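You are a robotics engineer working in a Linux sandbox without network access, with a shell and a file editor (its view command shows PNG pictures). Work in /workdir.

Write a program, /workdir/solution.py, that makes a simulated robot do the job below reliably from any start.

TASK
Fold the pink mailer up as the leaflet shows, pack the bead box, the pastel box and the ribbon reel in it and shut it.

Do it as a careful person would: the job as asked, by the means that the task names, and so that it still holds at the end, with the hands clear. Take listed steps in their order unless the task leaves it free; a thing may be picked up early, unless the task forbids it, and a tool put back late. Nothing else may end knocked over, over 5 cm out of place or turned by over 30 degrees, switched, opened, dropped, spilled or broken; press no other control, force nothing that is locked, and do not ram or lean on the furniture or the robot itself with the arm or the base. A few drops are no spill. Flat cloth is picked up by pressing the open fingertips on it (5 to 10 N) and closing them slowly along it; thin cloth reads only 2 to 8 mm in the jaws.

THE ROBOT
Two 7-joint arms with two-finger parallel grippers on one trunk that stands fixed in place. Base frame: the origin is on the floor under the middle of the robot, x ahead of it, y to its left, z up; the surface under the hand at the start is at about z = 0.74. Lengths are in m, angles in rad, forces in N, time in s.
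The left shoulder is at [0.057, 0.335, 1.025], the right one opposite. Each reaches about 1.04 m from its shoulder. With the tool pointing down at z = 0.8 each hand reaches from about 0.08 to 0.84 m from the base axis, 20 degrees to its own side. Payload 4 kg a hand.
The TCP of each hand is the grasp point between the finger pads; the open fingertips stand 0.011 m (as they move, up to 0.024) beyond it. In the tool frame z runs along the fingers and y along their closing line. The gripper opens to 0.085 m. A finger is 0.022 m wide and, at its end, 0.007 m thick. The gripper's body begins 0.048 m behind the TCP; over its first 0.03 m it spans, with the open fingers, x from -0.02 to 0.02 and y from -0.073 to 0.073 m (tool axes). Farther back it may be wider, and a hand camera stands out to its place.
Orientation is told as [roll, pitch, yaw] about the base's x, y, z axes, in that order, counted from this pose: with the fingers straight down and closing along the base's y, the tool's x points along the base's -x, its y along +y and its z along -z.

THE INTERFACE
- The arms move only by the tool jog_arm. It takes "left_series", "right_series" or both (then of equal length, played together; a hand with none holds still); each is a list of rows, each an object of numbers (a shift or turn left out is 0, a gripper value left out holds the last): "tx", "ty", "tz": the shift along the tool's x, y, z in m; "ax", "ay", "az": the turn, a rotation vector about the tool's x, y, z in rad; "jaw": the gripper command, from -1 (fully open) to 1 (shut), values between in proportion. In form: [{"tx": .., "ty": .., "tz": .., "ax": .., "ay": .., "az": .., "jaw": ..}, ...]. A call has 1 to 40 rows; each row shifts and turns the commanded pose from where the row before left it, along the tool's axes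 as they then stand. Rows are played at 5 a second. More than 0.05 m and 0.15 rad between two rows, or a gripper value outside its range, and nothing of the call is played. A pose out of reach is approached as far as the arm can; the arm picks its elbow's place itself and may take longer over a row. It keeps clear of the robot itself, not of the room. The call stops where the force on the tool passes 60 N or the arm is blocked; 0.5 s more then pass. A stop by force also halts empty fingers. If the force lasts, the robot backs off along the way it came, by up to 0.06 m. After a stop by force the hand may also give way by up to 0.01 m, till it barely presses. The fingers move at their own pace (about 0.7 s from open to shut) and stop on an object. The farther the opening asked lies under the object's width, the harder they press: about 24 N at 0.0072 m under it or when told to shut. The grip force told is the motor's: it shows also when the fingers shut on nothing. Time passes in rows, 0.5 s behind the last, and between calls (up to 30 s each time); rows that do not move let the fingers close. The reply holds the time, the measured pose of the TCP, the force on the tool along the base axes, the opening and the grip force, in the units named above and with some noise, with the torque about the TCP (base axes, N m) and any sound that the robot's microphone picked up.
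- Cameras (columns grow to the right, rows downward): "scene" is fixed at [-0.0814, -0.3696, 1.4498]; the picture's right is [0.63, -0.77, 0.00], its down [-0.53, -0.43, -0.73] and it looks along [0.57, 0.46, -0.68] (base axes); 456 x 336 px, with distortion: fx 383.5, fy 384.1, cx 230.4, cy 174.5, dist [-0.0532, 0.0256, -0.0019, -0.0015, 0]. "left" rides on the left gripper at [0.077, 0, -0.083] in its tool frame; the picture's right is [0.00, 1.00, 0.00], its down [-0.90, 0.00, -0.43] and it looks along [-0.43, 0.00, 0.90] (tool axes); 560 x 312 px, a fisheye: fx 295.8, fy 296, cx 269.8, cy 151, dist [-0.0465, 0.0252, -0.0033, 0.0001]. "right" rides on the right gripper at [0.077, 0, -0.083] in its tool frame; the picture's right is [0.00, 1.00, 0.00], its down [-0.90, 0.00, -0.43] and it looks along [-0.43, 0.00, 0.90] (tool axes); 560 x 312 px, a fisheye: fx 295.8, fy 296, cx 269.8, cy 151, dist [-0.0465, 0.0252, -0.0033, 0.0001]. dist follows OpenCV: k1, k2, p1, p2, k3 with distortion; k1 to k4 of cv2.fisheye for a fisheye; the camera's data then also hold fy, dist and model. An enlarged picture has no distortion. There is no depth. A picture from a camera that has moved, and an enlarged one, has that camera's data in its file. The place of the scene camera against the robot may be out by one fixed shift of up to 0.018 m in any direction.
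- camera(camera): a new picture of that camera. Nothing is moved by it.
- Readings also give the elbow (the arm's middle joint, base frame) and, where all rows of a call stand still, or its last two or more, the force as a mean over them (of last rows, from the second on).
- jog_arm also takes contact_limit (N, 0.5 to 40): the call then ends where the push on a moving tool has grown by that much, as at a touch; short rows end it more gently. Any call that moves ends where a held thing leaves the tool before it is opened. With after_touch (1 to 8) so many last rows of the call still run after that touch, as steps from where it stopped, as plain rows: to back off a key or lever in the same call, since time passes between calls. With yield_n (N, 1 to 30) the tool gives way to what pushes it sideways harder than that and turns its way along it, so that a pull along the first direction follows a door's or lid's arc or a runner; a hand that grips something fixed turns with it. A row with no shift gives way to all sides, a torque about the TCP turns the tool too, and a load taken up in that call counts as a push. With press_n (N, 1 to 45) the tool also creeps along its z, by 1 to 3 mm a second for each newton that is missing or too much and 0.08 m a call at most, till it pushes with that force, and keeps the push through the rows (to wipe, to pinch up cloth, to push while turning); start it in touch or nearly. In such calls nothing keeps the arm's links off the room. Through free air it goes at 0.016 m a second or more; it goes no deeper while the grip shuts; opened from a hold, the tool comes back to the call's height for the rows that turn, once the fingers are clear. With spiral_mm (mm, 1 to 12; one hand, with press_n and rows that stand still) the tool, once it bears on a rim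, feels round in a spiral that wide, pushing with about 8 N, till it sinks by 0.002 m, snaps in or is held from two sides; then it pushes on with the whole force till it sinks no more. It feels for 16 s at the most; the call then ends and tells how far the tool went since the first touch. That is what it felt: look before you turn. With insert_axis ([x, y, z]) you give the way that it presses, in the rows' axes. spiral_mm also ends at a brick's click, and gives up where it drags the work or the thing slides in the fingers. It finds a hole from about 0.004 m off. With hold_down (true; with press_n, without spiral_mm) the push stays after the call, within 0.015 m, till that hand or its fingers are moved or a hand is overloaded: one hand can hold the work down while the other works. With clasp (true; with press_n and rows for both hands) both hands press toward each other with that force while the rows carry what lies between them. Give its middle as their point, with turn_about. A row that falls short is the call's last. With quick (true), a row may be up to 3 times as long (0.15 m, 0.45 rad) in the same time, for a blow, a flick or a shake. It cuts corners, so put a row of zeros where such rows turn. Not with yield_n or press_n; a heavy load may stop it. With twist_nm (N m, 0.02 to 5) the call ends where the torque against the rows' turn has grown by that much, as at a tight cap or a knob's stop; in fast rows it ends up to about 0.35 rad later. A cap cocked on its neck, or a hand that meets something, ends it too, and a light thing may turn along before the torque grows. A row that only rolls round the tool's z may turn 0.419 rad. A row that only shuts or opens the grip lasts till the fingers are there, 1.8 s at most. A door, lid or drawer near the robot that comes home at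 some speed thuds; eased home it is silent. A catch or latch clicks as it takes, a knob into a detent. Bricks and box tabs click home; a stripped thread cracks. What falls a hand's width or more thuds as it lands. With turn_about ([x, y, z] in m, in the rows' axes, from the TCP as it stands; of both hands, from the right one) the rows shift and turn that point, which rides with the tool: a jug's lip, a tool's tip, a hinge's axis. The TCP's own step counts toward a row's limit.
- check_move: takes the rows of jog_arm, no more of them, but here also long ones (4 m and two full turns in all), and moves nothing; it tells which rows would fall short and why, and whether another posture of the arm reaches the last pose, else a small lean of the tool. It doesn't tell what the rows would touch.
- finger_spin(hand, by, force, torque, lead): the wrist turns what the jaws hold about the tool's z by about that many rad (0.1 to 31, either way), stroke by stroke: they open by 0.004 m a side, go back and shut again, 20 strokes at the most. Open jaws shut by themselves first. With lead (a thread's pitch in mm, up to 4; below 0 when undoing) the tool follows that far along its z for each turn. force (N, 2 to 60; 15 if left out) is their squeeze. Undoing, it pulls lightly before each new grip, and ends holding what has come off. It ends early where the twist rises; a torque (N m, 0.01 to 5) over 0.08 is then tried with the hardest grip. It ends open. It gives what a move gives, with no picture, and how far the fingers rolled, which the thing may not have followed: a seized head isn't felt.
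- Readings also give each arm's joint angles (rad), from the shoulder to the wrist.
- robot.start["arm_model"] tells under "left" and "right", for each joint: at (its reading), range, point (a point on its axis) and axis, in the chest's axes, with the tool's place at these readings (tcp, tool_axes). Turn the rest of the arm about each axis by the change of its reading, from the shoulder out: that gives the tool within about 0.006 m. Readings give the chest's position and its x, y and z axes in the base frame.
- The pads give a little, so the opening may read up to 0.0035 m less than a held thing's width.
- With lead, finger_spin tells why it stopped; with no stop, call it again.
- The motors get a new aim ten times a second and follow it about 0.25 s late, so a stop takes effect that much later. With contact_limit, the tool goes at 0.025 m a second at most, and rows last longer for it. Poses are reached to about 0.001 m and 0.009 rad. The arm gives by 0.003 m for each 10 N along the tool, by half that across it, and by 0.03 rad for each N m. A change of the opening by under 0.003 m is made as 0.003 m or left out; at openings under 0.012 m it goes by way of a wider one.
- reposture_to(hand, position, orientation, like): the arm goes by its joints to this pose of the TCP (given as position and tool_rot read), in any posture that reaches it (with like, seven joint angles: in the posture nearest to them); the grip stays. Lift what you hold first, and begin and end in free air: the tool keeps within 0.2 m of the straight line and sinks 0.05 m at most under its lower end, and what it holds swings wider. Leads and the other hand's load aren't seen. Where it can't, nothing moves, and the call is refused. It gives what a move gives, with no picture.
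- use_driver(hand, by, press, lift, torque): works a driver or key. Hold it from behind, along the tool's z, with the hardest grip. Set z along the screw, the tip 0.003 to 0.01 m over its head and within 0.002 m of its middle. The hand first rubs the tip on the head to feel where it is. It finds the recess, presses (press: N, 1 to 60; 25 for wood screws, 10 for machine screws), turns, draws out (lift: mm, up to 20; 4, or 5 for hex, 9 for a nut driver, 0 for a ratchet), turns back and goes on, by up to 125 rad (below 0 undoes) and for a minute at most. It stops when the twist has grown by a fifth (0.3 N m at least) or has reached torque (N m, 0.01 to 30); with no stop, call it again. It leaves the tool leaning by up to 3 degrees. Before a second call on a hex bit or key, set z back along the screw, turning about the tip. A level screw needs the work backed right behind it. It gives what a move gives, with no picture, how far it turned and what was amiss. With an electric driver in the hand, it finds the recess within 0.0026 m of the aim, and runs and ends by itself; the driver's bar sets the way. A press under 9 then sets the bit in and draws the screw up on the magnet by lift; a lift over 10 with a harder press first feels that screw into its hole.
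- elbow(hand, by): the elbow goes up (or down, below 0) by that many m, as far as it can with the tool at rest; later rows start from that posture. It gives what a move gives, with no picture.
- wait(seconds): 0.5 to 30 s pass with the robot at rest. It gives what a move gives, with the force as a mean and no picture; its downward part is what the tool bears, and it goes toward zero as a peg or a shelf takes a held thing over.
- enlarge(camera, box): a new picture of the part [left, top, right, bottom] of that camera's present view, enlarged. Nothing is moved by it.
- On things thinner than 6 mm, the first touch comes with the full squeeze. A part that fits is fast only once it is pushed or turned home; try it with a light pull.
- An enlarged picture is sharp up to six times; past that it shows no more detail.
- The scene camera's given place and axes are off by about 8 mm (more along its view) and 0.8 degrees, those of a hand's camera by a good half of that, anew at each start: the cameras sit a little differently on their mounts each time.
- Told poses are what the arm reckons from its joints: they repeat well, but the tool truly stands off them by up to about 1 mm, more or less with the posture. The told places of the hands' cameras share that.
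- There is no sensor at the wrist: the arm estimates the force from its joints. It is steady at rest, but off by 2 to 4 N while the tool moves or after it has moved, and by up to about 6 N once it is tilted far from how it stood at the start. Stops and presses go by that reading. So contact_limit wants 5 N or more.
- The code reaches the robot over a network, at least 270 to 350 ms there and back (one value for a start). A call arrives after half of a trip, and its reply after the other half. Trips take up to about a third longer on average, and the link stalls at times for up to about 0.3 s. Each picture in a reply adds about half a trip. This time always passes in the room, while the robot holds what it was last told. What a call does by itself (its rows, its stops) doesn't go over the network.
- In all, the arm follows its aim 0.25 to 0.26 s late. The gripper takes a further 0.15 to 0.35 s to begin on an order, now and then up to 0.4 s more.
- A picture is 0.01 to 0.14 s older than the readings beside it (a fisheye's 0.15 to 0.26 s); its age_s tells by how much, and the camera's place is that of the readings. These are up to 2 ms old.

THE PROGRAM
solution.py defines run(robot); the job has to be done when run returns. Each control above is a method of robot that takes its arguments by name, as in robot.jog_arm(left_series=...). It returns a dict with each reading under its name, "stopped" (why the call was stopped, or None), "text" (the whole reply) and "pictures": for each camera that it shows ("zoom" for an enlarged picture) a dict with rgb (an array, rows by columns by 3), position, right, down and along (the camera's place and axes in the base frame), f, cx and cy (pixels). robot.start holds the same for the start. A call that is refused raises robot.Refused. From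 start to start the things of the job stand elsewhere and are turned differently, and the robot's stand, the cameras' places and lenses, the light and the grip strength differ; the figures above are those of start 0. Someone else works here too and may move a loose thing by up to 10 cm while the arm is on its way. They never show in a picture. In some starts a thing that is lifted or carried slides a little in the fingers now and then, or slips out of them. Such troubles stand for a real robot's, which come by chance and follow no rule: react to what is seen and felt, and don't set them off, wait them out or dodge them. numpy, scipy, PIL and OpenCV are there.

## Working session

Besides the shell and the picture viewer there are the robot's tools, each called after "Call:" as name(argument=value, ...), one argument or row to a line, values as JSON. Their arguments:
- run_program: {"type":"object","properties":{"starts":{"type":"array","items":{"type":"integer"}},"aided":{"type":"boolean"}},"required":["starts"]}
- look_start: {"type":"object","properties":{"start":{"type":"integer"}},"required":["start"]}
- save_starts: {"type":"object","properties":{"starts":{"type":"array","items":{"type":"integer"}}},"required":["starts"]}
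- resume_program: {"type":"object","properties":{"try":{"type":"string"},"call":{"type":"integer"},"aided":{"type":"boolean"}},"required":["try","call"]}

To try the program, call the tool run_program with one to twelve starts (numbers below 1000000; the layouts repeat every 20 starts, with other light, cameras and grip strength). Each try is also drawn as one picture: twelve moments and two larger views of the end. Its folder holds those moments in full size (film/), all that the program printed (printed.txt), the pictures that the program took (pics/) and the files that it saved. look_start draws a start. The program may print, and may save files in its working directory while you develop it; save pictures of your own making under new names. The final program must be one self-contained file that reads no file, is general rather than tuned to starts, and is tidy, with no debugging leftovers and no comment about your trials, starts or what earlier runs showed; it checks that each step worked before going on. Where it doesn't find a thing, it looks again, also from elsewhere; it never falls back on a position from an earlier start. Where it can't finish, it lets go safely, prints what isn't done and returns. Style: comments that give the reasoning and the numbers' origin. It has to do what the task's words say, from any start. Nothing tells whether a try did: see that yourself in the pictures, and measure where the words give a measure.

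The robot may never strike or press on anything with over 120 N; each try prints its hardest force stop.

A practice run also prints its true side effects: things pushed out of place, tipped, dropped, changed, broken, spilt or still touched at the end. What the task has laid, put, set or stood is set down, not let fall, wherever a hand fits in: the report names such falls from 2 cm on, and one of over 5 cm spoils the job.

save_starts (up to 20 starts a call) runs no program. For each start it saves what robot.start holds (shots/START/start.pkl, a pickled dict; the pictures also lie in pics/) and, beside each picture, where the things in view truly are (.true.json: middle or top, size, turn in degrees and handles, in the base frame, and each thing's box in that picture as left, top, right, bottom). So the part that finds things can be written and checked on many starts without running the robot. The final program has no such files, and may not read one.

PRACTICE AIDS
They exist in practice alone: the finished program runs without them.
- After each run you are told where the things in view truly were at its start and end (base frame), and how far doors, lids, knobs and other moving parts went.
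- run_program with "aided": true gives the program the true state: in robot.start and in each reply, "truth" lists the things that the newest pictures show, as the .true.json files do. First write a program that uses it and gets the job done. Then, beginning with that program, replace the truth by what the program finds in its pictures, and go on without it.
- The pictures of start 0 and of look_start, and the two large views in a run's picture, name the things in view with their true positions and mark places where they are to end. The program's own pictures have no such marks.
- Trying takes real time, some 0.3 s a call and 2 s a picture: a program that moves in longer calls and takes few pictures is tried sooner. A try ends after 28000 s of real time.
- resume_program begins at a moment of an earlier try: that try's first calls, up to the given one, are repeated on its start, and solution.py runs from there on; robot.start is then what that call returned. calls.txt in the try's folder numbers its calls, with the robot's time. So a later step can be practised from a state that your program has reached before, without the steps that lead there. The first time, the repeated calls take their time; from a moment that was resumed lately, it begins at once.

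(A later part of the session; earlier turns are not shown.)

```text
truly, at the start (base frame, m): pink mailer middle [0.453, 0.08, 0.741], turned 27.0 degrees; bead box middle [0.272, -0.222, 0.749], turned 44.0 degrees; pink mailer inside top [0.451, 0.083, 0.743], turned 27.0 degrees; pastel box middle [0.59, 0.286, 0.748], turned 124.0 degrees; ribbon reel middle [0.504, -0.208, 0.749], turned -17.0 degrees; pink mailer right back ear middle [0.515, 0.212, 0.741], turned to 0.0 degrees (shut 90.0, open 0.0); pink mailer right lid wing middle [0.464, 0.288, 0.741], turned to 0.0 degrees (shut 90.0, open 0.0); pink mailer back wall middle [0.411, 0.16, 0.741], turned to -0.0 degrees (shut 90.0, open 0.0); pink mailer right outer wall middle [0.564, 0.137, 0.741], turned to -0.0 degrees (shut 90.0, open 0.0); pink mailer lid middle [0.371, 0.239, 0.741], turned to -0.0 degrees (shut 90.0, open 0.0); pink mailer right wall top middle [0.595, 0.152, 0.741], turned to 0.0 degrees (shut 90.0, open 0.0); pink mailer right inner wall middle [0.625, 0.168, 0.741], turned to 0.0 degrees (shut 90.0, open 0.0); pink mailer tuck flap middle [0.332, 0.315, 0.741], turned to -0.0 degrees (shut 90.0, open 0.0); pink mailer right front ear middle [0.597, 0.053, 0.741], turned to -0.0 degrees (shut 90.0, open 0.0); pink mailer left front ear middle [0.39, -0.053, 0.741], turned to -0.0 degrees (shut 90.0, open 0.0); pink mailer left lid wing middle [0.277, 0.192, 0.741], turned to 0.0 degrees (shut 90.0, open 0.0)
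truly, at the end (base frame, m): pink mailer right wall top middle [0.462, -0.084, 0.804], turned to 92.3 degrees (shut 90.0, open 0.0); pink mailer left wall top middle [0.463, 0.096, 0.804], turned to 92.6 degrees (shut 90.0, open 0.0); pink mailer right outer wall middle [0.462, -0.088, 0.773], turned to 89.6 degrees (shut 90.0, open 0.0); pink mailer left outer wall middle [0.463, 0.099, 0.773], turned to 89.6 degrees (shut 90.0, open 0.0); pink mailer left front ear middle [0.43, 0.096, 0.772], turned to 89.5 degrees (shut 90.0, open 0.0); pink mailer right lid wing middle [0.462, -0.074, 0.779], turned to 96.0 degrees (shut 90.0, open 0.0); pink mailer right inner wall middle [0.462, -0.081, 0.773], turned to 87.1 degrees (shut 90.0, open 0.0); pink mailer left inner wall middle [0.463, 0.092, 0.773], turned to 86.8 degrees (shut 90.0, open 0.0); pink mailer lid middle [0.463, 0.006, 0.803], turned to 90.7 degrees (shut 90.0, open 0.0); pink mailer tuck flap middle [0.406, 0.006, 0.773], turned to 88.9 degrees (shut 90.0, open 0.0); pink mailer front wall middle [0.403, 0.006, 0.773], turned to 89.3 degrees (shut 90.0, open 0.0); pink mailer back wall middle [0.521, 0.006, 0.773], turned to 91.1 degrees (shut 90.0, open 0.0); owl wing middle [0.488, -0.515, 0.745], turned -76.0 degrees; owl beak middle [0.596, -0.531, 0.745], turned -55.0 degrees; mailer leaflet middle [0.775, 0.017, 0.873], turned -88.0 degrees; owl belly middle [0.448, -0.615, 0.745], turned -114.0 degrees
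truly, parts that move: pink mailer right back ear turns from 90 (shut) to 0 (open) degrees: 0 at the start, -37.5 to 157.2 on the way, 89.5 at the end; pink mailer right lid wing turns from 90 (shut) to 0 (open) degrees: 0 at the start, 0 to 163.4 on the way, 96 at the end; pink mailer back wall turns from 90 (shut) to 0 (open) degrees: -0 at the start, -0 to 150.7 on the way, 91.1 at the end; pink mailer right outer wall turns from 90 (shut) to 0 (open) degrees: -0 at the start, -0.1 to 90.4 on the way, 89.6 at the end; pink mailer lid turns from 90 (shut) to 0 (open) degrees: -0 at the start, -3.6 to 90.7 on the way, 90.7 at the end; pink mailer right wall top turns from 90 (shut) to 0 (open) degrees: 0 at the start, 0 to 98.4 on the way, 92.3 at the end; pink mailer right inner wall turns from 90 (shut) to 0 (open) degrees: 0 at the start, 0 to 109.5 on the way, 87.1 at the end; pink mailer tuck flap turns from 90 (shut) to 0 (open) degrees: -0 at the start, -0.4 to 108.5 on the way, 88.9 at the end
The mailer is folded, packed and shut.

start 470: the program ran to its end; ended at 796 s after 360 calls; force stops 0; side effects: none; picture: runs/057_start470/film.png
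truly, at the start (base frame, m): pink mailer middle [0.412, 0.012, 0.741], turned -141.0 degrees; bead box middle [0.519, -0.35, 0.749], turned -100.0 degrees; pink mailer inside top [0.415, 0.008, 0.743], turned -141.0 degrees; pastel box middle [0.454, 0.259, 0.748], turned 110.0 degrees; ribbon reel middle [0.342, -0.234, 0.749], turned -81.0 degrees; pink mailer right lid wing middle [0.444, -0.195, 0.741], turned to 0.0 degrees (shut 90.0, open 0.0); pink mailer tuck flap middle [0.579, -0.194, 0.741], turned to -0.0 degrees (shut 90.0, open 0.0); pink mailer left front ear middle [0.446, 0.154, 0.741], turned to -0.0 degrees (shut 90.0, open 0.0); pink mailer lid middle [0.525, -0.128, 0.741], turned to -0.0 degrees (shut 90.0, open 0.0); pink mailer right back ear middle [0.378, -0.131, 0.741], turned to 0.0 degrees (shut 90.0, open 0.0); pink mailer left outer wall middle [0.509, 0.09, 0.741], turned to -0.0 degrees (shut 90.0, open 0.0); pink mailer front wall middle [0.355, 0.081, 0.741], turned to 0.0 degrees (shut 90.0, open 0.0); pink mailer left wall top middle [0.536, 0.112, 0.741], turned to 0.0 degrees (shut 90.0, open 0.0); pink mailer left inner wall middle [0.563, 0.134, 0.741], turned to 0.0 degrees (shut 90.0, open 0.0); pink mailer back wall middle [0.469, -0.059, 0.741], turned to -0.0 degrees (shut 90.0, open 0.0); pink mailer left back ear middle [0.559, 0.016, 0.741], turned to 0.0 degrees (shut 90.0, open 0.0)
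truly, at the end (base frame, m): pink mailer left wall top middle [0.464, 0.116, 0.804], turned to 92.8 degrees (shut 90.0, open 0.0); pink mailer right wall top middle [0.466, -0.064, 0.804], turned to 92.3 degrees (shut 90.0, open 0.0); pink mailer left outer wall middle [0.464, 0.119, 0.773], turned to 89.6 degrees (shut 90.0, open 0.0); pink mailer right outer wall middle [0.466, -0.068, 0.773], turned to 89.6 degrees (shut 90.0, open 0.0); pink mailer left front ear middle [0.431, 0.115, 0.772], turned to 89.5 degrees (shut 90.0, open 0.0); pink mailer right lid wing middle [0.467, -0.054, 0.779], turned to 94.2 degrees (shut 90.0, open 0.0); pink mailer left inner wall middle [0.464, 0.112, 0.773], turned to 86.6 degrees (shut 90.0, open 0.0); pink mailer right inner wall middle [0.466, -0.06, 0.773], turned to 87.1 degrees (shut 90.0, open 0.0); pink mailer lid middle [0.465, 0.026, 0.802], turned to 91.1 degrees (shut 90.0, open 0.0); pink mailer front wall middle [0.406, 0.025, 0.773], turned to 89.2 degrees (shut 90.0, open 0.0); pink mailer tuck flap middle [0.409, 0.025, 0.772], turned to 88.5 degrees (shut 90.0, open 0.0); pink mailer back wall middle [0.523, 0.027, 0.773], turned to 91.2 degrees (shut 90.0, open 0.0); mailer leaflet middle [0.755, 0.013, 0.873], turned -85.0 degrees; teal t-shirt middle [0.434, 0.611, 0.763], its own corners (two of the hem, then the upper outer ends) [[0.353, 0.569, 0.742], [0.436, 0.531, 0.755], [0.51, 0.541, 0.751], [0.373, 0.7, 0.741]], the middle of its top edge [0.545, 0.608, 0.754], 24% lying open; owl wing middle [0.488, -0.565, 0.745], turned -76.0 degrees
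truly, parts that move: pink mailer right lid wing turns from 90 (shut) to 0 (open) degrees: 0 at the start, 0 to 160 on the way, 94.2 at the end; pink mailer tuck flap turns from 90 (shut) to 0 (open) degrees: -0 at the start, -0.3 to 108.7 on the way, 88.5 at the end; pink mailer left front ear turns from 90 (shut) to 0 (open) degrees: -0 at the start, -7 to 163.5 on the way, 89.5 at the end; pink mailer lid turns from 90 (shut) to 0 (open) degrees: -0 at the start, -3.7 to 91.1 on the way, 91.1 at the end; pink mailer right back ear turns from 90 (shut) to 0 (open) degrees: 0 at the start, -55.8 to 158.9 on the way, 89.5 at the end; pink mailer left outer wall turns from 90 (shut) to 0 (open) degrees: -0 at the start, -0 to 90.4 on the way, 89.6 at the end; pink mailer front wall turns from 90 (shut) to 0 (open) degrees: 0 at the start, 0 to 138.2 on the way, 89.2 at the end; pink mailer left wall top turns from 90 (shut) to 0 (open) degrees: 0 at the start, 0 to 99.7 on the way, 92.8 at the end
The mailer is folded, packed and shut.

start 471: the program ran to its end; ended at 863 s after 391 calls; force stops 0; side effects: none; picture: runs/057_start471/film.png
truly, at the start (base frame, m): pink mailer middle [0.406, 0.041, 0.741], turned -82.0 degrees; bead box middle [0.427, -0.313, 0.749], turned 42.0 degrees; pink mailer inside top [0.41, 0.042, 0.743], turned -82.0 degrees; pastel box middle [0.556, 0.335, 0.748], turned -3.0 degrees; ribbon reel middle [0.59, -0.267, 0.749], turned 51.0 degrees; pink mailer left back ear middle [0.479, 0.168, 0.741], turned to 0.0 degrees (shut 90.0, open 0.0); pink mailer left lid wing middle [0.57, 0.169, 0.741], turned to 0.0 degrees (shut 90.0, open 0.0); pink mailer back wall middle [0.495, 0.053, 0.741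], turned to -0.0 degrees (shut 90.0, open 0.0); pink mailer lid middle [0.583, 0.065, 0.741], turned to -0.0 degrees (shut 90.0, open 0.0); pink mailer left outer wall middle [0.389, 0.165, 0.741], turned to -0.0 degrees (shut 90.0, open 0.0); pink mailer left wall top middle [0.384, 0.199, 0.741], turned to 0.0 degrees (shut 90.0, open 0.0); pink mailer tuck flap middle [0.668, 0.076, 0.741], turned to -0.0 degrees (shut 90.0, open 0.0); pink mailer left inner wall middle [0.38, 0.233, 0.741], turned to 0.0 degrees (shut 90.0, open 0.0); pink mailer right inner wall middle [0.431, -0.151, 0.741], turned to 0.0 degrees (shut 90.0, open 0.0); pink mailer right lid wing middle [0.598, -0.04, 0.741], turned to 0.0 degrees (shut 90.0, open 0.0); pink mailer right back ear middle [0.509, -0.062, 0.741], turned to 0.0 degrees (shut 90.0, open 0.0)
truly, at the end (base frame, m): pink mailer right wall top middle [0.462, -0.086, 0.804], turned to 92.2 degrees (shut 90.0, open 0.0); pink mailer left wall top middle [0.466, 0.094, 0.804], turned to 91.7 degrees (shut 90.0, open 0.0); pink mailer right outer wall middle [0.462, -0.089, 0.773], turned to 89.6 degrees (shut 90.0, open 0.0); pink mailer left outer wall middle [0.466, 0.098, 0.773], turned to 89.6 degrees (shut 90.0, open 0.0); pink mailer left front ear middle [0.432, 0.095, 0.772], turned to 89.5 degrees (shut 90.0, open 0.0); pink mailer right lid wing middle [0.462, -0.075, 0.78], turned to 95.9 degrees (shut 90.0, open 0.0); pink mailer right inner wall middle [0.462, -0.082, 0.773], turned to 87.1 degrees (shut 90.0, open 0.0); pink mailer left inner wall middle [0.465, 0.09, 0.773], turned to 87.7 degrees (shut 90.0, open 0.0); pink mailer lid middle [0.464, 0.004, 0.803], turned to 90.5 degrees (shut 90.0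, open 0.0); pink mailer tuck flap middle [0.407, 0.005, 0.773], turned to 89.2 degrees (shut 90.0, open 0.0); pink mailer front wall middle [0.404, 0.005, 0.773], turned to 89.2 degrees (shut 90.0, open 0.0); pink mailer back wall middle [0.522, 0.003, 0.773], turned to 91.1 degrees (shut 90.0, open 0.0); owl wing middle [0.538, -0.515, 0.745], turned -76.0 degrees; owl beak middle [0.646, -0.531, 0.745], turned -55.0 degrees; mailer leaflet middle [0.824, -0.039, 0.873], turned -93.0 degrees; owl belly middle [0.498, -0.615, 0.745], turned -114.0 degrees
truly, parts that move: pink mailer left back ear turns from 90 (shut) to 0 (open) degrees: 0 at the start, -44.9 to 157.7 on the way, 89.5 at the end; pink mailer left lid wing turns from 90 (shut) to 0 (open) degrees: 0 at the start, 0 to 160.4 on the way, 94.5 at the end; pink mailer back wall turns from 90 (shut) to 0 (open) degrees: -0 at the start, -0 to 152.5 on the way, 91.1 at the end; pink mailer lid turns from 90 (shut) to 0 (open) degrees: -0 at the start, -4 to 90.5 on the way, 90.5 at the end; pink mailer left outer wall turns from 90 (shut) to 0 (open) degrees: -0 at the start, -0 to 90.4 on the way, 89.6 at the end; pink mailer left wall top turns from 90 (shut) to 0 (open) degrees: 0 at the start, 0 to 99.5 on the way, 91.7 at the end; pink mailer tuck flap turns from 90 (shut) to 0 (open) degrees: -0 at the start, -0.3 to 108.5 on the way, 89.2 at the end; pink mailer left inner wall turns from 90 (shut) to 0 (open) degrees: 0 at the start, 0 to 109.2 on the way, 87.7 at the end
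The mailer is folded, packed and shut.

start 484: the program ran to its end; ended at 758 s after 343 calls; force stops 0; side effects: none; picture: runs/057_start484/film.png
truly, at the start (base frame, m): pink mailer middle [0.444, -0.015, 0.741], turned -67.0 degrees; bead box middle [0.739, -0.185, 0.749], turned -23.0 degrees; pink mailer inside top [0.448, -0.014, 0.743], turned -67.0 degrees; pastel box middle [0.543, 0.345, 0.748], turned -25.0 degrees; ribbon reel middle [0.619, -0.251, 0.749], turned 66.0 degrees; pink mailer right inner wall middle [0.521, -0.194, 0.741], turned to 0.0 degrees (shut 90.0, open 0.0); pink mailer right wall top middle [0.508, -0.162, 0.741], turned to 0.0 degrees (shut 90.0, open 0.0); pink mailer right outer wall middle [0.494, -0.13, 0.741], turned to -0.0 degrees (shut 90.0, open 0.0); pink mailer right front ear middle [0.408, -0.157, 0.741], turned to -0.0 degrees (shut 90.0, open 0.0); pink mailer right back ear middle [0.572, -0.087, 0.741], turned to 0.0 degrees (shut 90.0, open 0.0); pink mailer front wall middle [0.361, -0.051, 0.741], turned to 0.0 degrees (shut 90.0, open 0.0); pink mailer right lid wing middle [0.651, -0.041, 0.741], turned to 0.0 degrees (shut 90.0, open 0.0); pink mailer back wall middle [0.528, 0.021, 0.741], turned to -0.0 degrees (shut 90.0, open 0.0); pink mailer left inner wall middle [0.367, 0.163, 0.741], turned to 0.0 degrees (shut 90.0, open 0.0); pink mailer left wall top middle [0.381, 0.131, 0.741], turned to 0.0 degrees (shut 90.0, open 0.0); pink mailer left back ear middle [0.48, 0.127, 0.741], turned to 0.0 degrees (shut 90.0, open 0.0)
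truly, at the end (base frame, m): pink mailer right wall top middle [0.482, -0.084, 0.804], turned to 92.1 degrees (shut 90.0, open 0.0); pink mailer left wall top middle [0.482, 0.096, 0.804], turned to 90.9 degrees (shut 90.0, open 0.0); pink mailer right outer wall middle [0.482, -0.087, 0.773], turned to 89.6 degrees (shut 90.0, open 0.0); pink mailer left outer wall middle [0.482, 0.1, 0.773], turned to 89.6 degrees (shut 90.0, open 0.0); pink mailer left front ear middle [0.449, 0.096, 0.772], turned to 89.5 degrees (shut 90.0, open 0.0); pink mailer right lid wing middle [0.482, -0.074, 0.779], turned to 95.2 degrees (shut 90.0, open 0.0); pink mailer left inner wall middle [0.482, 0.093, 0.773], turned to 88.5 degrees (shut 90.0, open 0.0); pink mailer right inner wall middle [0.482, -0.08, 0.773], turned to 87.2 degrees (shut 90.0, open 0.0); pink mailer left lid wing middle [0.482, 0.086, 0.779], turned to 95.5 degrees (shut 90.0, open 0.0); pink mailer lid middle [0.482, 0.006, 0.802], turned to 91.0 degrees (shut 90.0, open 0.0); pink mailer tuck flap middle [0.426, 0.006, 0.772], turned to 88.6 degrees (shut 90.0, open 0.0); pink mailer front wall middle [0.423, 0.006, 0.773], turned to 89.3 degrees (shut 90.0, open 0.0); pink mailer back wall middle [0.54, 0.006, 0.773], turned to 91.1 degrees (shut 90.0, open 0.0); owl wing middle [0.588, -0.465, 0.745], turned -76.0 degrees; owl beak middle [0.696, -0.481, 0.745], turned -55.0 degrees
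truly, parts that move: pink mailer right inner wall turns from 90 (shut) to 0 (open) degrees: 0 at the start, 0 to 109.7 on the way, 87.2 at the end; pink mailer right wall top turns from 90 (shut) to 0 (open) degrees: 0 at the start, 0 to 98.7 on the way, 92.1 at the end; pink mailer right outer wall turns from 90 (shut) to 0 (open) degrees: -0 at the start, -0.1 to 90.4 on the way, 89.6 at the end; pink mailer right front ear turns from 90 (shut) to 0 (open) degrees: -0 at the start, -8.2 to 165.1 on the way, 89.5 at the end; pink mailer right back ear turns from 90 (shut) to 0 (open) degrees: 0 at the start, -45.5 to 157.4 on the way, 89.5 at the end; pink mailer front wall turns from 90 (shut) to 0 (open) degrees: 0 at the start, 0 to 138.8 on the way, 89.3 at the end; pink mailer right lid wing turns from 90 (shut) to 0 (open) degrees: 0 at the start, 0 to 161.7 on the way, 95.2 at the end; pink mailer back wall turns from 90 (shut) to 0 (open) degrees: -0 at the start, -0 to 152.8 on the way, 91.1 at the end
The mailer is folded, packed and shut.

start 487: the program ran to its end; ended at 940 s after 421 calls; force stops 0; side effects: none; picture: runs/057_start487/film.png
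truly, at the start (base frame, m): pink mailer middle [0.489, 0.045, 0.741], turned -100.0 degrees; bead box middle [0.467, -0.297, 0.749], turned 166.0 degrees; pink mailer inside top [0.493, 0.044, 0.743], turned -100.0 degrees; pastel box middle [0.671, 0.197, 0.748], turned -154.0 degrees; ribbon reel middle [0.592, -0.24, 0.749], turned 47.0 degrees; pink mailer left outer wall middle [0.51, 0.168, 0.741], turned to -0.0 degrees (shut 90.0, open 0.0); pink mailer left wall top middle [0.516, 0.202, 0.741], turned to 0.0 degrees (shut 90.0, open 0.0); pink mailer left back ear middle [0.596, 0.144, 0.741], turned to 0.0 degrees (shut 90.0, open 0.0); pink mailer left inner wall middle [0.522, 0.236, 0.741], turned to 0.0 degrees (shut 90.0, open 0.0); pink mailer left front ear middle [0.421, 0.174, 0.741], turned to -0.0 degrees (shut 90.0, open 0.0); pink mailer back wall middle [0.578, 0.03, 0.741], turned to -0.0 degrees (shut 90.0, open 0.0); pink mailer front wall middle [0.4, 0.06, 0.741], turned to 0.0 degrees (shut 90.0, open 0.0); pink mailer left lid wing middle [0.684, 0.118, 0.741], turned to 0.0 degrees (shut 90.0, open 0.0); pink mailer lid middle [0.666, 0.015, 0.741], turned to -0.0 degrees (shut 90.0, open 0.0); pink mailer right inner wall middle [0.456, -0.147, 0.741], turned to 0.0 degrees (shut 90.0, open 0.0); pink mailer right outer wall middle [0.468, -0.078, 0.741], turned to -0.0 degrees (shut 90.0, open 0.0)
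truly, at the end (base frame, m): pink mailer right wall top middle [0.488, -0.089, 0.804], turned to 90.6 degrees (shut 90.0, open 0.0); pink mailer left wall top middle [0.481, 0.092, 0.804], turned to 92.3 degrees (shut 90.0, open 0.0); pink mailer right outer wall middle [0.489, -0.092, 0.773], turned to 89.6 degrees (shut 90.0, open 0.0); pink mailer left outer wall middle [0.481, 0.095, 0.773], turned to 89.6 degrees (shut 90.0, open 0.0); pink mailer left front ear middle [0.448, 0.09, 0.772], turned to 89.5 degrees (shut 90.0, open 0.0); pink mailer right lid wing middle [0.488, -0.079, 0.78], turned to 93.2 degrees (shut 90.0, open 0.0); pink mailer right inner wall middle [0.488, -0.085, 0.773], turned to 88.8 degrees (shut 90.0, open 0.0); pink mailer left inner wall middle [0.482, 0.088, 0.773], turned to 87.0 degrees (shut 90.0, open 0.0); pink mailer lid middle [0.485, 0.002, 0.803], turned to 90.4 degrees (shut 90.0, open 0.0); pink mailer tuck flap middle [0.429, -0.001, 0.773], turned to 89.2 degrees (shut 90.0, open 0.0); pink mailer front wall middle [0.426, -0.001, 0.773], turned to 89.2 degrees (shut 90.0, open 0.0); pink mailer back wall middle [0.543, 0.004, 0.773], turned to 91.2 degrees (shut 90.0, open 0.0); owl wing middle [0.638, -0.515, 0.745], turned -76.0 degrees
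truly, parts that move: pink mailer left outer wall turns from 90 (shut) to 0 (open) degrees: -0 at the start, -0 to 90.4 on the way, 89.6 at the end; pink mailer left wall top turns from 90 (shut) to 0 (open) degrees: 0 at the start, 0 to 99.4 on the way, 92.3 at the end; pink mailer left back ear turns from 90 (shut) to 0 (open) degrees: 0 at the start, -48.3 to 156.3 on the way, 89.5 at the end; pink mailer left inner wall turns from 90 (shut) to 0 (open) degrees: 0 at the start, 0 to 110.5 on the way, 87 at the end; pink mailer left front ear turns from 90 (shut) to 0 (open) degrees: -0 at the start, -7.8 to 162.6 on the way, 89.5 at the end; pink mailer back wall turns from 90 (shut) to 0 (open) degrees: -0 at the start, -0 to 153.5 on the way, 91.2 at the end; pink mailer front wall turns from 90 (shut) to 0 (open) degrees: 0 at the start, 0 to 138.6 on the way, 89.2 at the end; pink mailer left lid wing turns from 90 (shut) to 0 (open) degrees: 0 at the start, 0 to 160.8 on the way, 94.3 at the end
Trouble with the front wall: the bead box is not square between the fingers.
The mailer is folded, packed and shut.

start 489: the program ran to its end; ended at 799 s after 368 calls; force stops 0; side effects: none; picture: runs/057_start489/film.png
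truly, at the start (base frame, m): pink mailer middle [0.453, 0.08, 0.741], turned 27.0 degrees; bead box middle [0.272, -0.222, 0.749], turned 44.0 degrees; pink mailer inside top [0.451, 0.083, 0.743], turned 27.0 degrees; pastel box middle [0.59, 0.286, 0.748], turned 124.0 degrees; ribbon reel middle [0.504, -0.208, 0.749], turned -17.0 degrees; pink mailer right lid wing middle [0.464, 0.288, 0.741], turned to 0.0 degrees (shut 90.0, open 0.0); pink mailer right back ear middle [0.515, 0.212, 0.741], turned to 0.0 degrees (shut 90.0, open 0.0); pink mailer lid middle [0.371, 0.239, 0.741], turned to -0.0 degrees (shut 90.0, open 0.0); pink mailer back wall middle [0.411, 0.16, 0.741], turned to -0.0 degrees (shut 90.0, open 0.0); pink mailer tuck flap middle [0.332, 0.315, 0.741], turned to -0.0 degrees (shut 90.0, open 0.0); pink mailer left front ear middle [0.39, -0.053, 0.741], turned to -0.0 degrees (shut 90.0, open 0.0); pink mailer right outer wall middle [0.564, 0.137, 0.741], turned to -0.0 degrees (shut 90.0, open 0.0); pink mailer front wall middle [0.494, -0.001, 0.741], turned to 0.0 degrees (shut 90.0, open 0.0); pink mailer right wall top middle [0.595, 0.152, 0.741], turned to 0.0 degrees (shut 90.0, open 0.0); pink mailer right inner wall middle [0.625, 0.168, 0.741], turned to 0.0 degrees (shut 90.0, open 0.0); pink mailer left lid wing middle [0.277, 0.192, 0.741], turned to 0.0 degrees (shut 90.0, open 0.0)
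truly, at the end (base frame, m): pink mailer right wall top middle [0.457, -0.035, 0.804], turned to 92.4 degrees (shut 90.0, open 0.0); pink mailer left wall top middle [0.462, 0.145, 0.804], turned to 92.8 degrees (shut 90.0, open 0.0); pink mailer right outer wall middle [0.457, -0.039, 0.773], turned to 89.6 degrees (shut 90.0, open 0.0); pink mailer left outer wall middle [0.462, 0.148, 0.773], turned to 89.6 degrees (shut 90.0, open 0.0); pink mailer left front ear middle [0.429, 0.146, 0.772], turned to 89.5 degrees (shut 90.0, open 0.0); pink mailer right inner wall middle [0.457, -0.032, 0.773], turned to 86.9 degrees (shut 90.0, open 0.0); pink mailer right lid wing middle [0.458, -0.025, 0.779], turned to 95.8 degrees (shut 90.0, open 0.0); pink mailer left inner wall middle [0.462, 0.141, 0.773], turned to 86.5 degrees (shut 90.0, open 0.0); pink mailer lid middle [0.46, 0.055, 0.802], turned to 91.0 degrees (shut 90.0, open 0.0); pink mailer front wall middle [0.4, 0.056, 0.773], turned to 89.3 degrees (shut 90.0, open 0.0); pink mailer tuck flap middle [0.403, 0.056, 0.772], turned to 88.6 degrees (shut 90.0, open 0.0); pink mailer back wall middle [0.518, 0.053, 0.773], turned to 91.1 degrees (shut 90.0, open 0.0); mailer leaflet middle [0.775, 0.017, 0.873], turned -88.0 degrees; owl wing middle [0.488, -0.515, 0.745], turned -76.0 degrees; teal t-shirt middle [0.433, 0.661, 0.763], its own corners (two of the hem, then the upper outer ends) [[0.353, 0.619, 0.742], [0.436, 0.581, 0.755], [0.51, 0.591, 0.751], [0.373, 0.75, 0.741]], the middle of its top edge [0.545, 0.658, 0.754], 24% lying open; owl beak middle [0.596, -0.531, 0.745], turned -55.0 degrees
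truly, parts that move: pink mailer right lid wing turns from 90 (shut) to 0 (open) degrees: 0 at the start, 0 to 163 on the way, 95.8 at the end; pink mailer right back ear turns from 90 (shut) to 0 (open) degrees: 0 at the start, -49 to 159.8 on the way, 89.5 at the end; pink mailer lid turns from 90 (shut) to 0 (open) degrees: -0 at the start, -3.6 to 91 on the way, 91 at the end; pink mailer back wall turns from 90 (shut) to 0 (open) degrees: -0 at the start, -0 to 153.5 on the way, 91.1 at the end; pink mailer tuck flap turns from 90 (shut) to 0 (open) degrees: -0 at the start, -0.9 to 107.8 on the way, 88.6 at the end; pink mailer left front ear turns from 90 (shut) to 0 (open) degrees: -0 at the start, -5.7 to 163.3 on the way, 89.5 at the end; pink mailer right outer wall turns from 90 (shut) to 0 (open) degrees: -0 at the start, -0.1 to 90.4 on the way, 89.6 at the end; pink mailer front wall turns from 90 (shut) to 0 (open) degrees: 0 at the start, 0 to 137.6 on the way, 89.3 at the end
The mailer is folded, packed and shut.

start 490: the program ran to its end; ended at 915 s after 418 calls; force stops 0; side effects: none; picture: runs/057_start490/film.png
truly, at the start (base frame, m): pink mailer middle [0.412, 0.012, 0.741], turned -141.0 degrees; bead box middle [0.519, -0.35, 0.749], turned -100.0 degrees; pink mailer inside top [0.415, 0.008, 0.743], turned -141.0 degrees; pastel box middle [0.454, 0.259, 0.748], turned 110.0 degrees; ribbon reel middle [0.342, -0.234, 0.749], turned -81.0 degrees; pink mailer right lid wing middle [0.444, -0.195, 0.741], turned to 0.0 degrees (shut 90.0, open 0.0); pink mailer left wall top middle [0.536, 0.112, 0.741], turned to 0.0 degrees (shut 90.0, open 0.0); pink mailer left inner wall middle [0.563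, 0.134, 0.741], turned to 0.0 degrees (shut 90.0, open 0.0); pink mailer tuck flap middle [0.579, -0.194, 0.741], turned to -0.0 degrees (shut 90.0, open 0.0); pink mailer left outer wall middle [0.509, 0.09, 0.741], turned to -0.0 degrees (shut 90.0, open 0.0); pink mailer lid middle [0.525, -0.128, 0.741], turned to -0.0 degrees (shut 90.0, open 0.0); pink mailer left front ear middle [0.446, 0.154, 0.741], turned to -0.0 degrees (shut 90.0, open 0.0); pink mailer left back ear middle [0.559, 0.016, 0.741], turned to 0.0 degrees (shut 90.0, open 0.0); pink mailer right back ear middle [0.378, -0.131, 0.741], turned to 0.0 degrees (shut 90.0, open 0.0); mailer leaflet middle [0.755, 0.013, 0.873], turned -85.0 degrees; pink mailer back wall middle [0.469, -0.059, 0.741], turned to -0.0 degrees (shut 90.0, open 0.0)
truly, at the end (base frame, m): pink mailer right wall top middle [0.462, -0.065, 0.804], turned to 92.2 degrees (shut 90.0, open 0.0); pink mailer left wall top middle [0.464, 0.116, 0.804], turned to 91.9 degrees (shut 90.0, open 0.0); pink mailer right outer wall middle [0.462, -0.068, 0.773], turned to 89.6 degrees (shut 90.0, open 0.0); pink mailer left outer wall middle [0.464, 0.119, 0.773], turned to 89.6 degrees (shut 90.0, open 0.0); pink mailer left front ear middle [0.431, 0.116, 0.772], turned to 89.5 degrees (shut 90.0, open 0.0); pink mailer right inner wall middle [0.462, -0.061, 0.773], turned to 87.2 degrees (shut 90.0, open 0.0); pink mailer right lid wing middle [0.463, -0.054, 0.779], turned to 96.1 degrees (shut 90.0, open 0.0); pink mailer left inner wall middle [0.464, 0.112, 0.773], turned to 87.5 degrees (shut 90.0, open 0.0); pink mailer lid middle [0.463, 0.025, 0.802], turned to 91.1 degrees (shut 90.0, open 0.0); pink mailer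 front wall middle [0.404, 0.026, 0.773], turned to 89.2 degrees (shut 90.0, open 0.0); pink mailer tuck flap middle [0.407, 0.026, 0.772], turned to 88.5 degrees (shut 90.0, open 0.0); pink mailer back wall middle [0.521, 0.025, 0.773], turned to 91.2 degrees (shut 90.0, open 0.0); mailer leaflet middle [0.755, 0.013, 0.873], turned -85.0 degrees; teal t-shirt middle [0.434, 0.611, 0.763], its own corners (two of the hem, then the upper outer ends) [[0.353, 0.569, 0.742], [0.436, 0.531, 0.755], [0.51, 0.541, 0.751], [0.373, 0.7, 0.741]], the middle of its top edge [0.545, 0.608, 0.754], 24% lying open
truly, parts that move: pink mailer right lid wing turns from 90 (shut) to 0 (open) degrees: 0 at the start, 0 to 163.9 on the way, 96.1 at the end; pink mailer left wall top turns from 90 (shut) to 0 (open) degrees: 0 at the start, 0 to 99.6 on the way, 91.9 at the end; pink mailer left inner wall turns from 90 (shut) to 0 (open) degrees: 0 at the start, 0 to 110.1 on the way, 87.5 at the end; pink mailer tuck flap turns from 90 (shut) to 0 (open) degrees: -0 at the start, -0.5 to 107.9 on the way, 88.5 at the end; pink mailer left outer wall turns from 90 (shut) to 0 (open) degrees: -0 at the start, -0 to 90.4 on the way, 89.6 at the end; pink mailer lid turns from 90 (shut) to 0 (open) degrees: -0 at the start, -3.6 to 91.1 on the way, 91.1 at the end; pink mailer left front ear turns from 90 (shut) to 0 (open) degrees: -0 at the start, -7 to 165.1 on the way, 89.5 at the end; pink mailer left back ear turns from 90 (shut) to 0 (open) degrees: 0 at the start, -53 to 159.6 on the way, 89.5 at the end
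Trouble with packing the bead box: the bead box is not square between the fingers.
The mailer is folded, packed and shut.
```

```bash
cd /workdir; cmp solution.py dev/final_v5.py && echo same; ls runs/057_start466; cat runs/057_start466/printed.txt; wc -l runs/057_start466/calls.txt; ls runs/057_start466/pics | wc -l; wc -l src/*
```

```text
same
calls.txt
film
film.png
pics
printed.txt
solution.py
Trouble with the left side wall: the mailer is not as it was left.
Trouble with the left side wall: the mailer is not as it was left.
Trouble with the left side wall: the mailer is not as it was left.
Trouble with the left side wall: the mailer is not as it was left.
Trouble with the left side wall: row 1 steps farther than a row can; nothing moved.
Trouble with the left side wall: the mailer is not as it was left.
Trouble with the left side wall: the mailer is not as it was left.
Trouble with the left side wall: the mailer is not as it was left.
Trouble with the left side wall: the mailer is not as it was left.
Trouble with the left side wall: the mailer is not as it was left.
Trouble with the left side wall: the mailer is not as it was left.
Trouble with the left side wall: the mailer is not as it was left.
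Trouble with the left side wall: the mailer is not as it was left.
Trouble with the left side wall: the mailer is not as it was left.
Trouble with the left side wall: the mailer is not as it was left.
Trouble with the left side wall: the mailer is not as it was left.
Trouble with the left side wall: the mailer is not as it was left.
Trouble with the left side wall: the mailer is not as it was left.
Giving up: there is no getting on with the left side wall.
Not done: the left side wall, packing the bead box, packing the pastel box, packing the ribbon reel, the tuck flap and left wing, the right wing, the lid.
953 runs/057_start466/calls.txt
794
  390 src/a_base.py
  441 src/b_see.py
  557 src/c_fold.py
  457 src/d_job.py
    4 src/z_run.py
 1849 total
```

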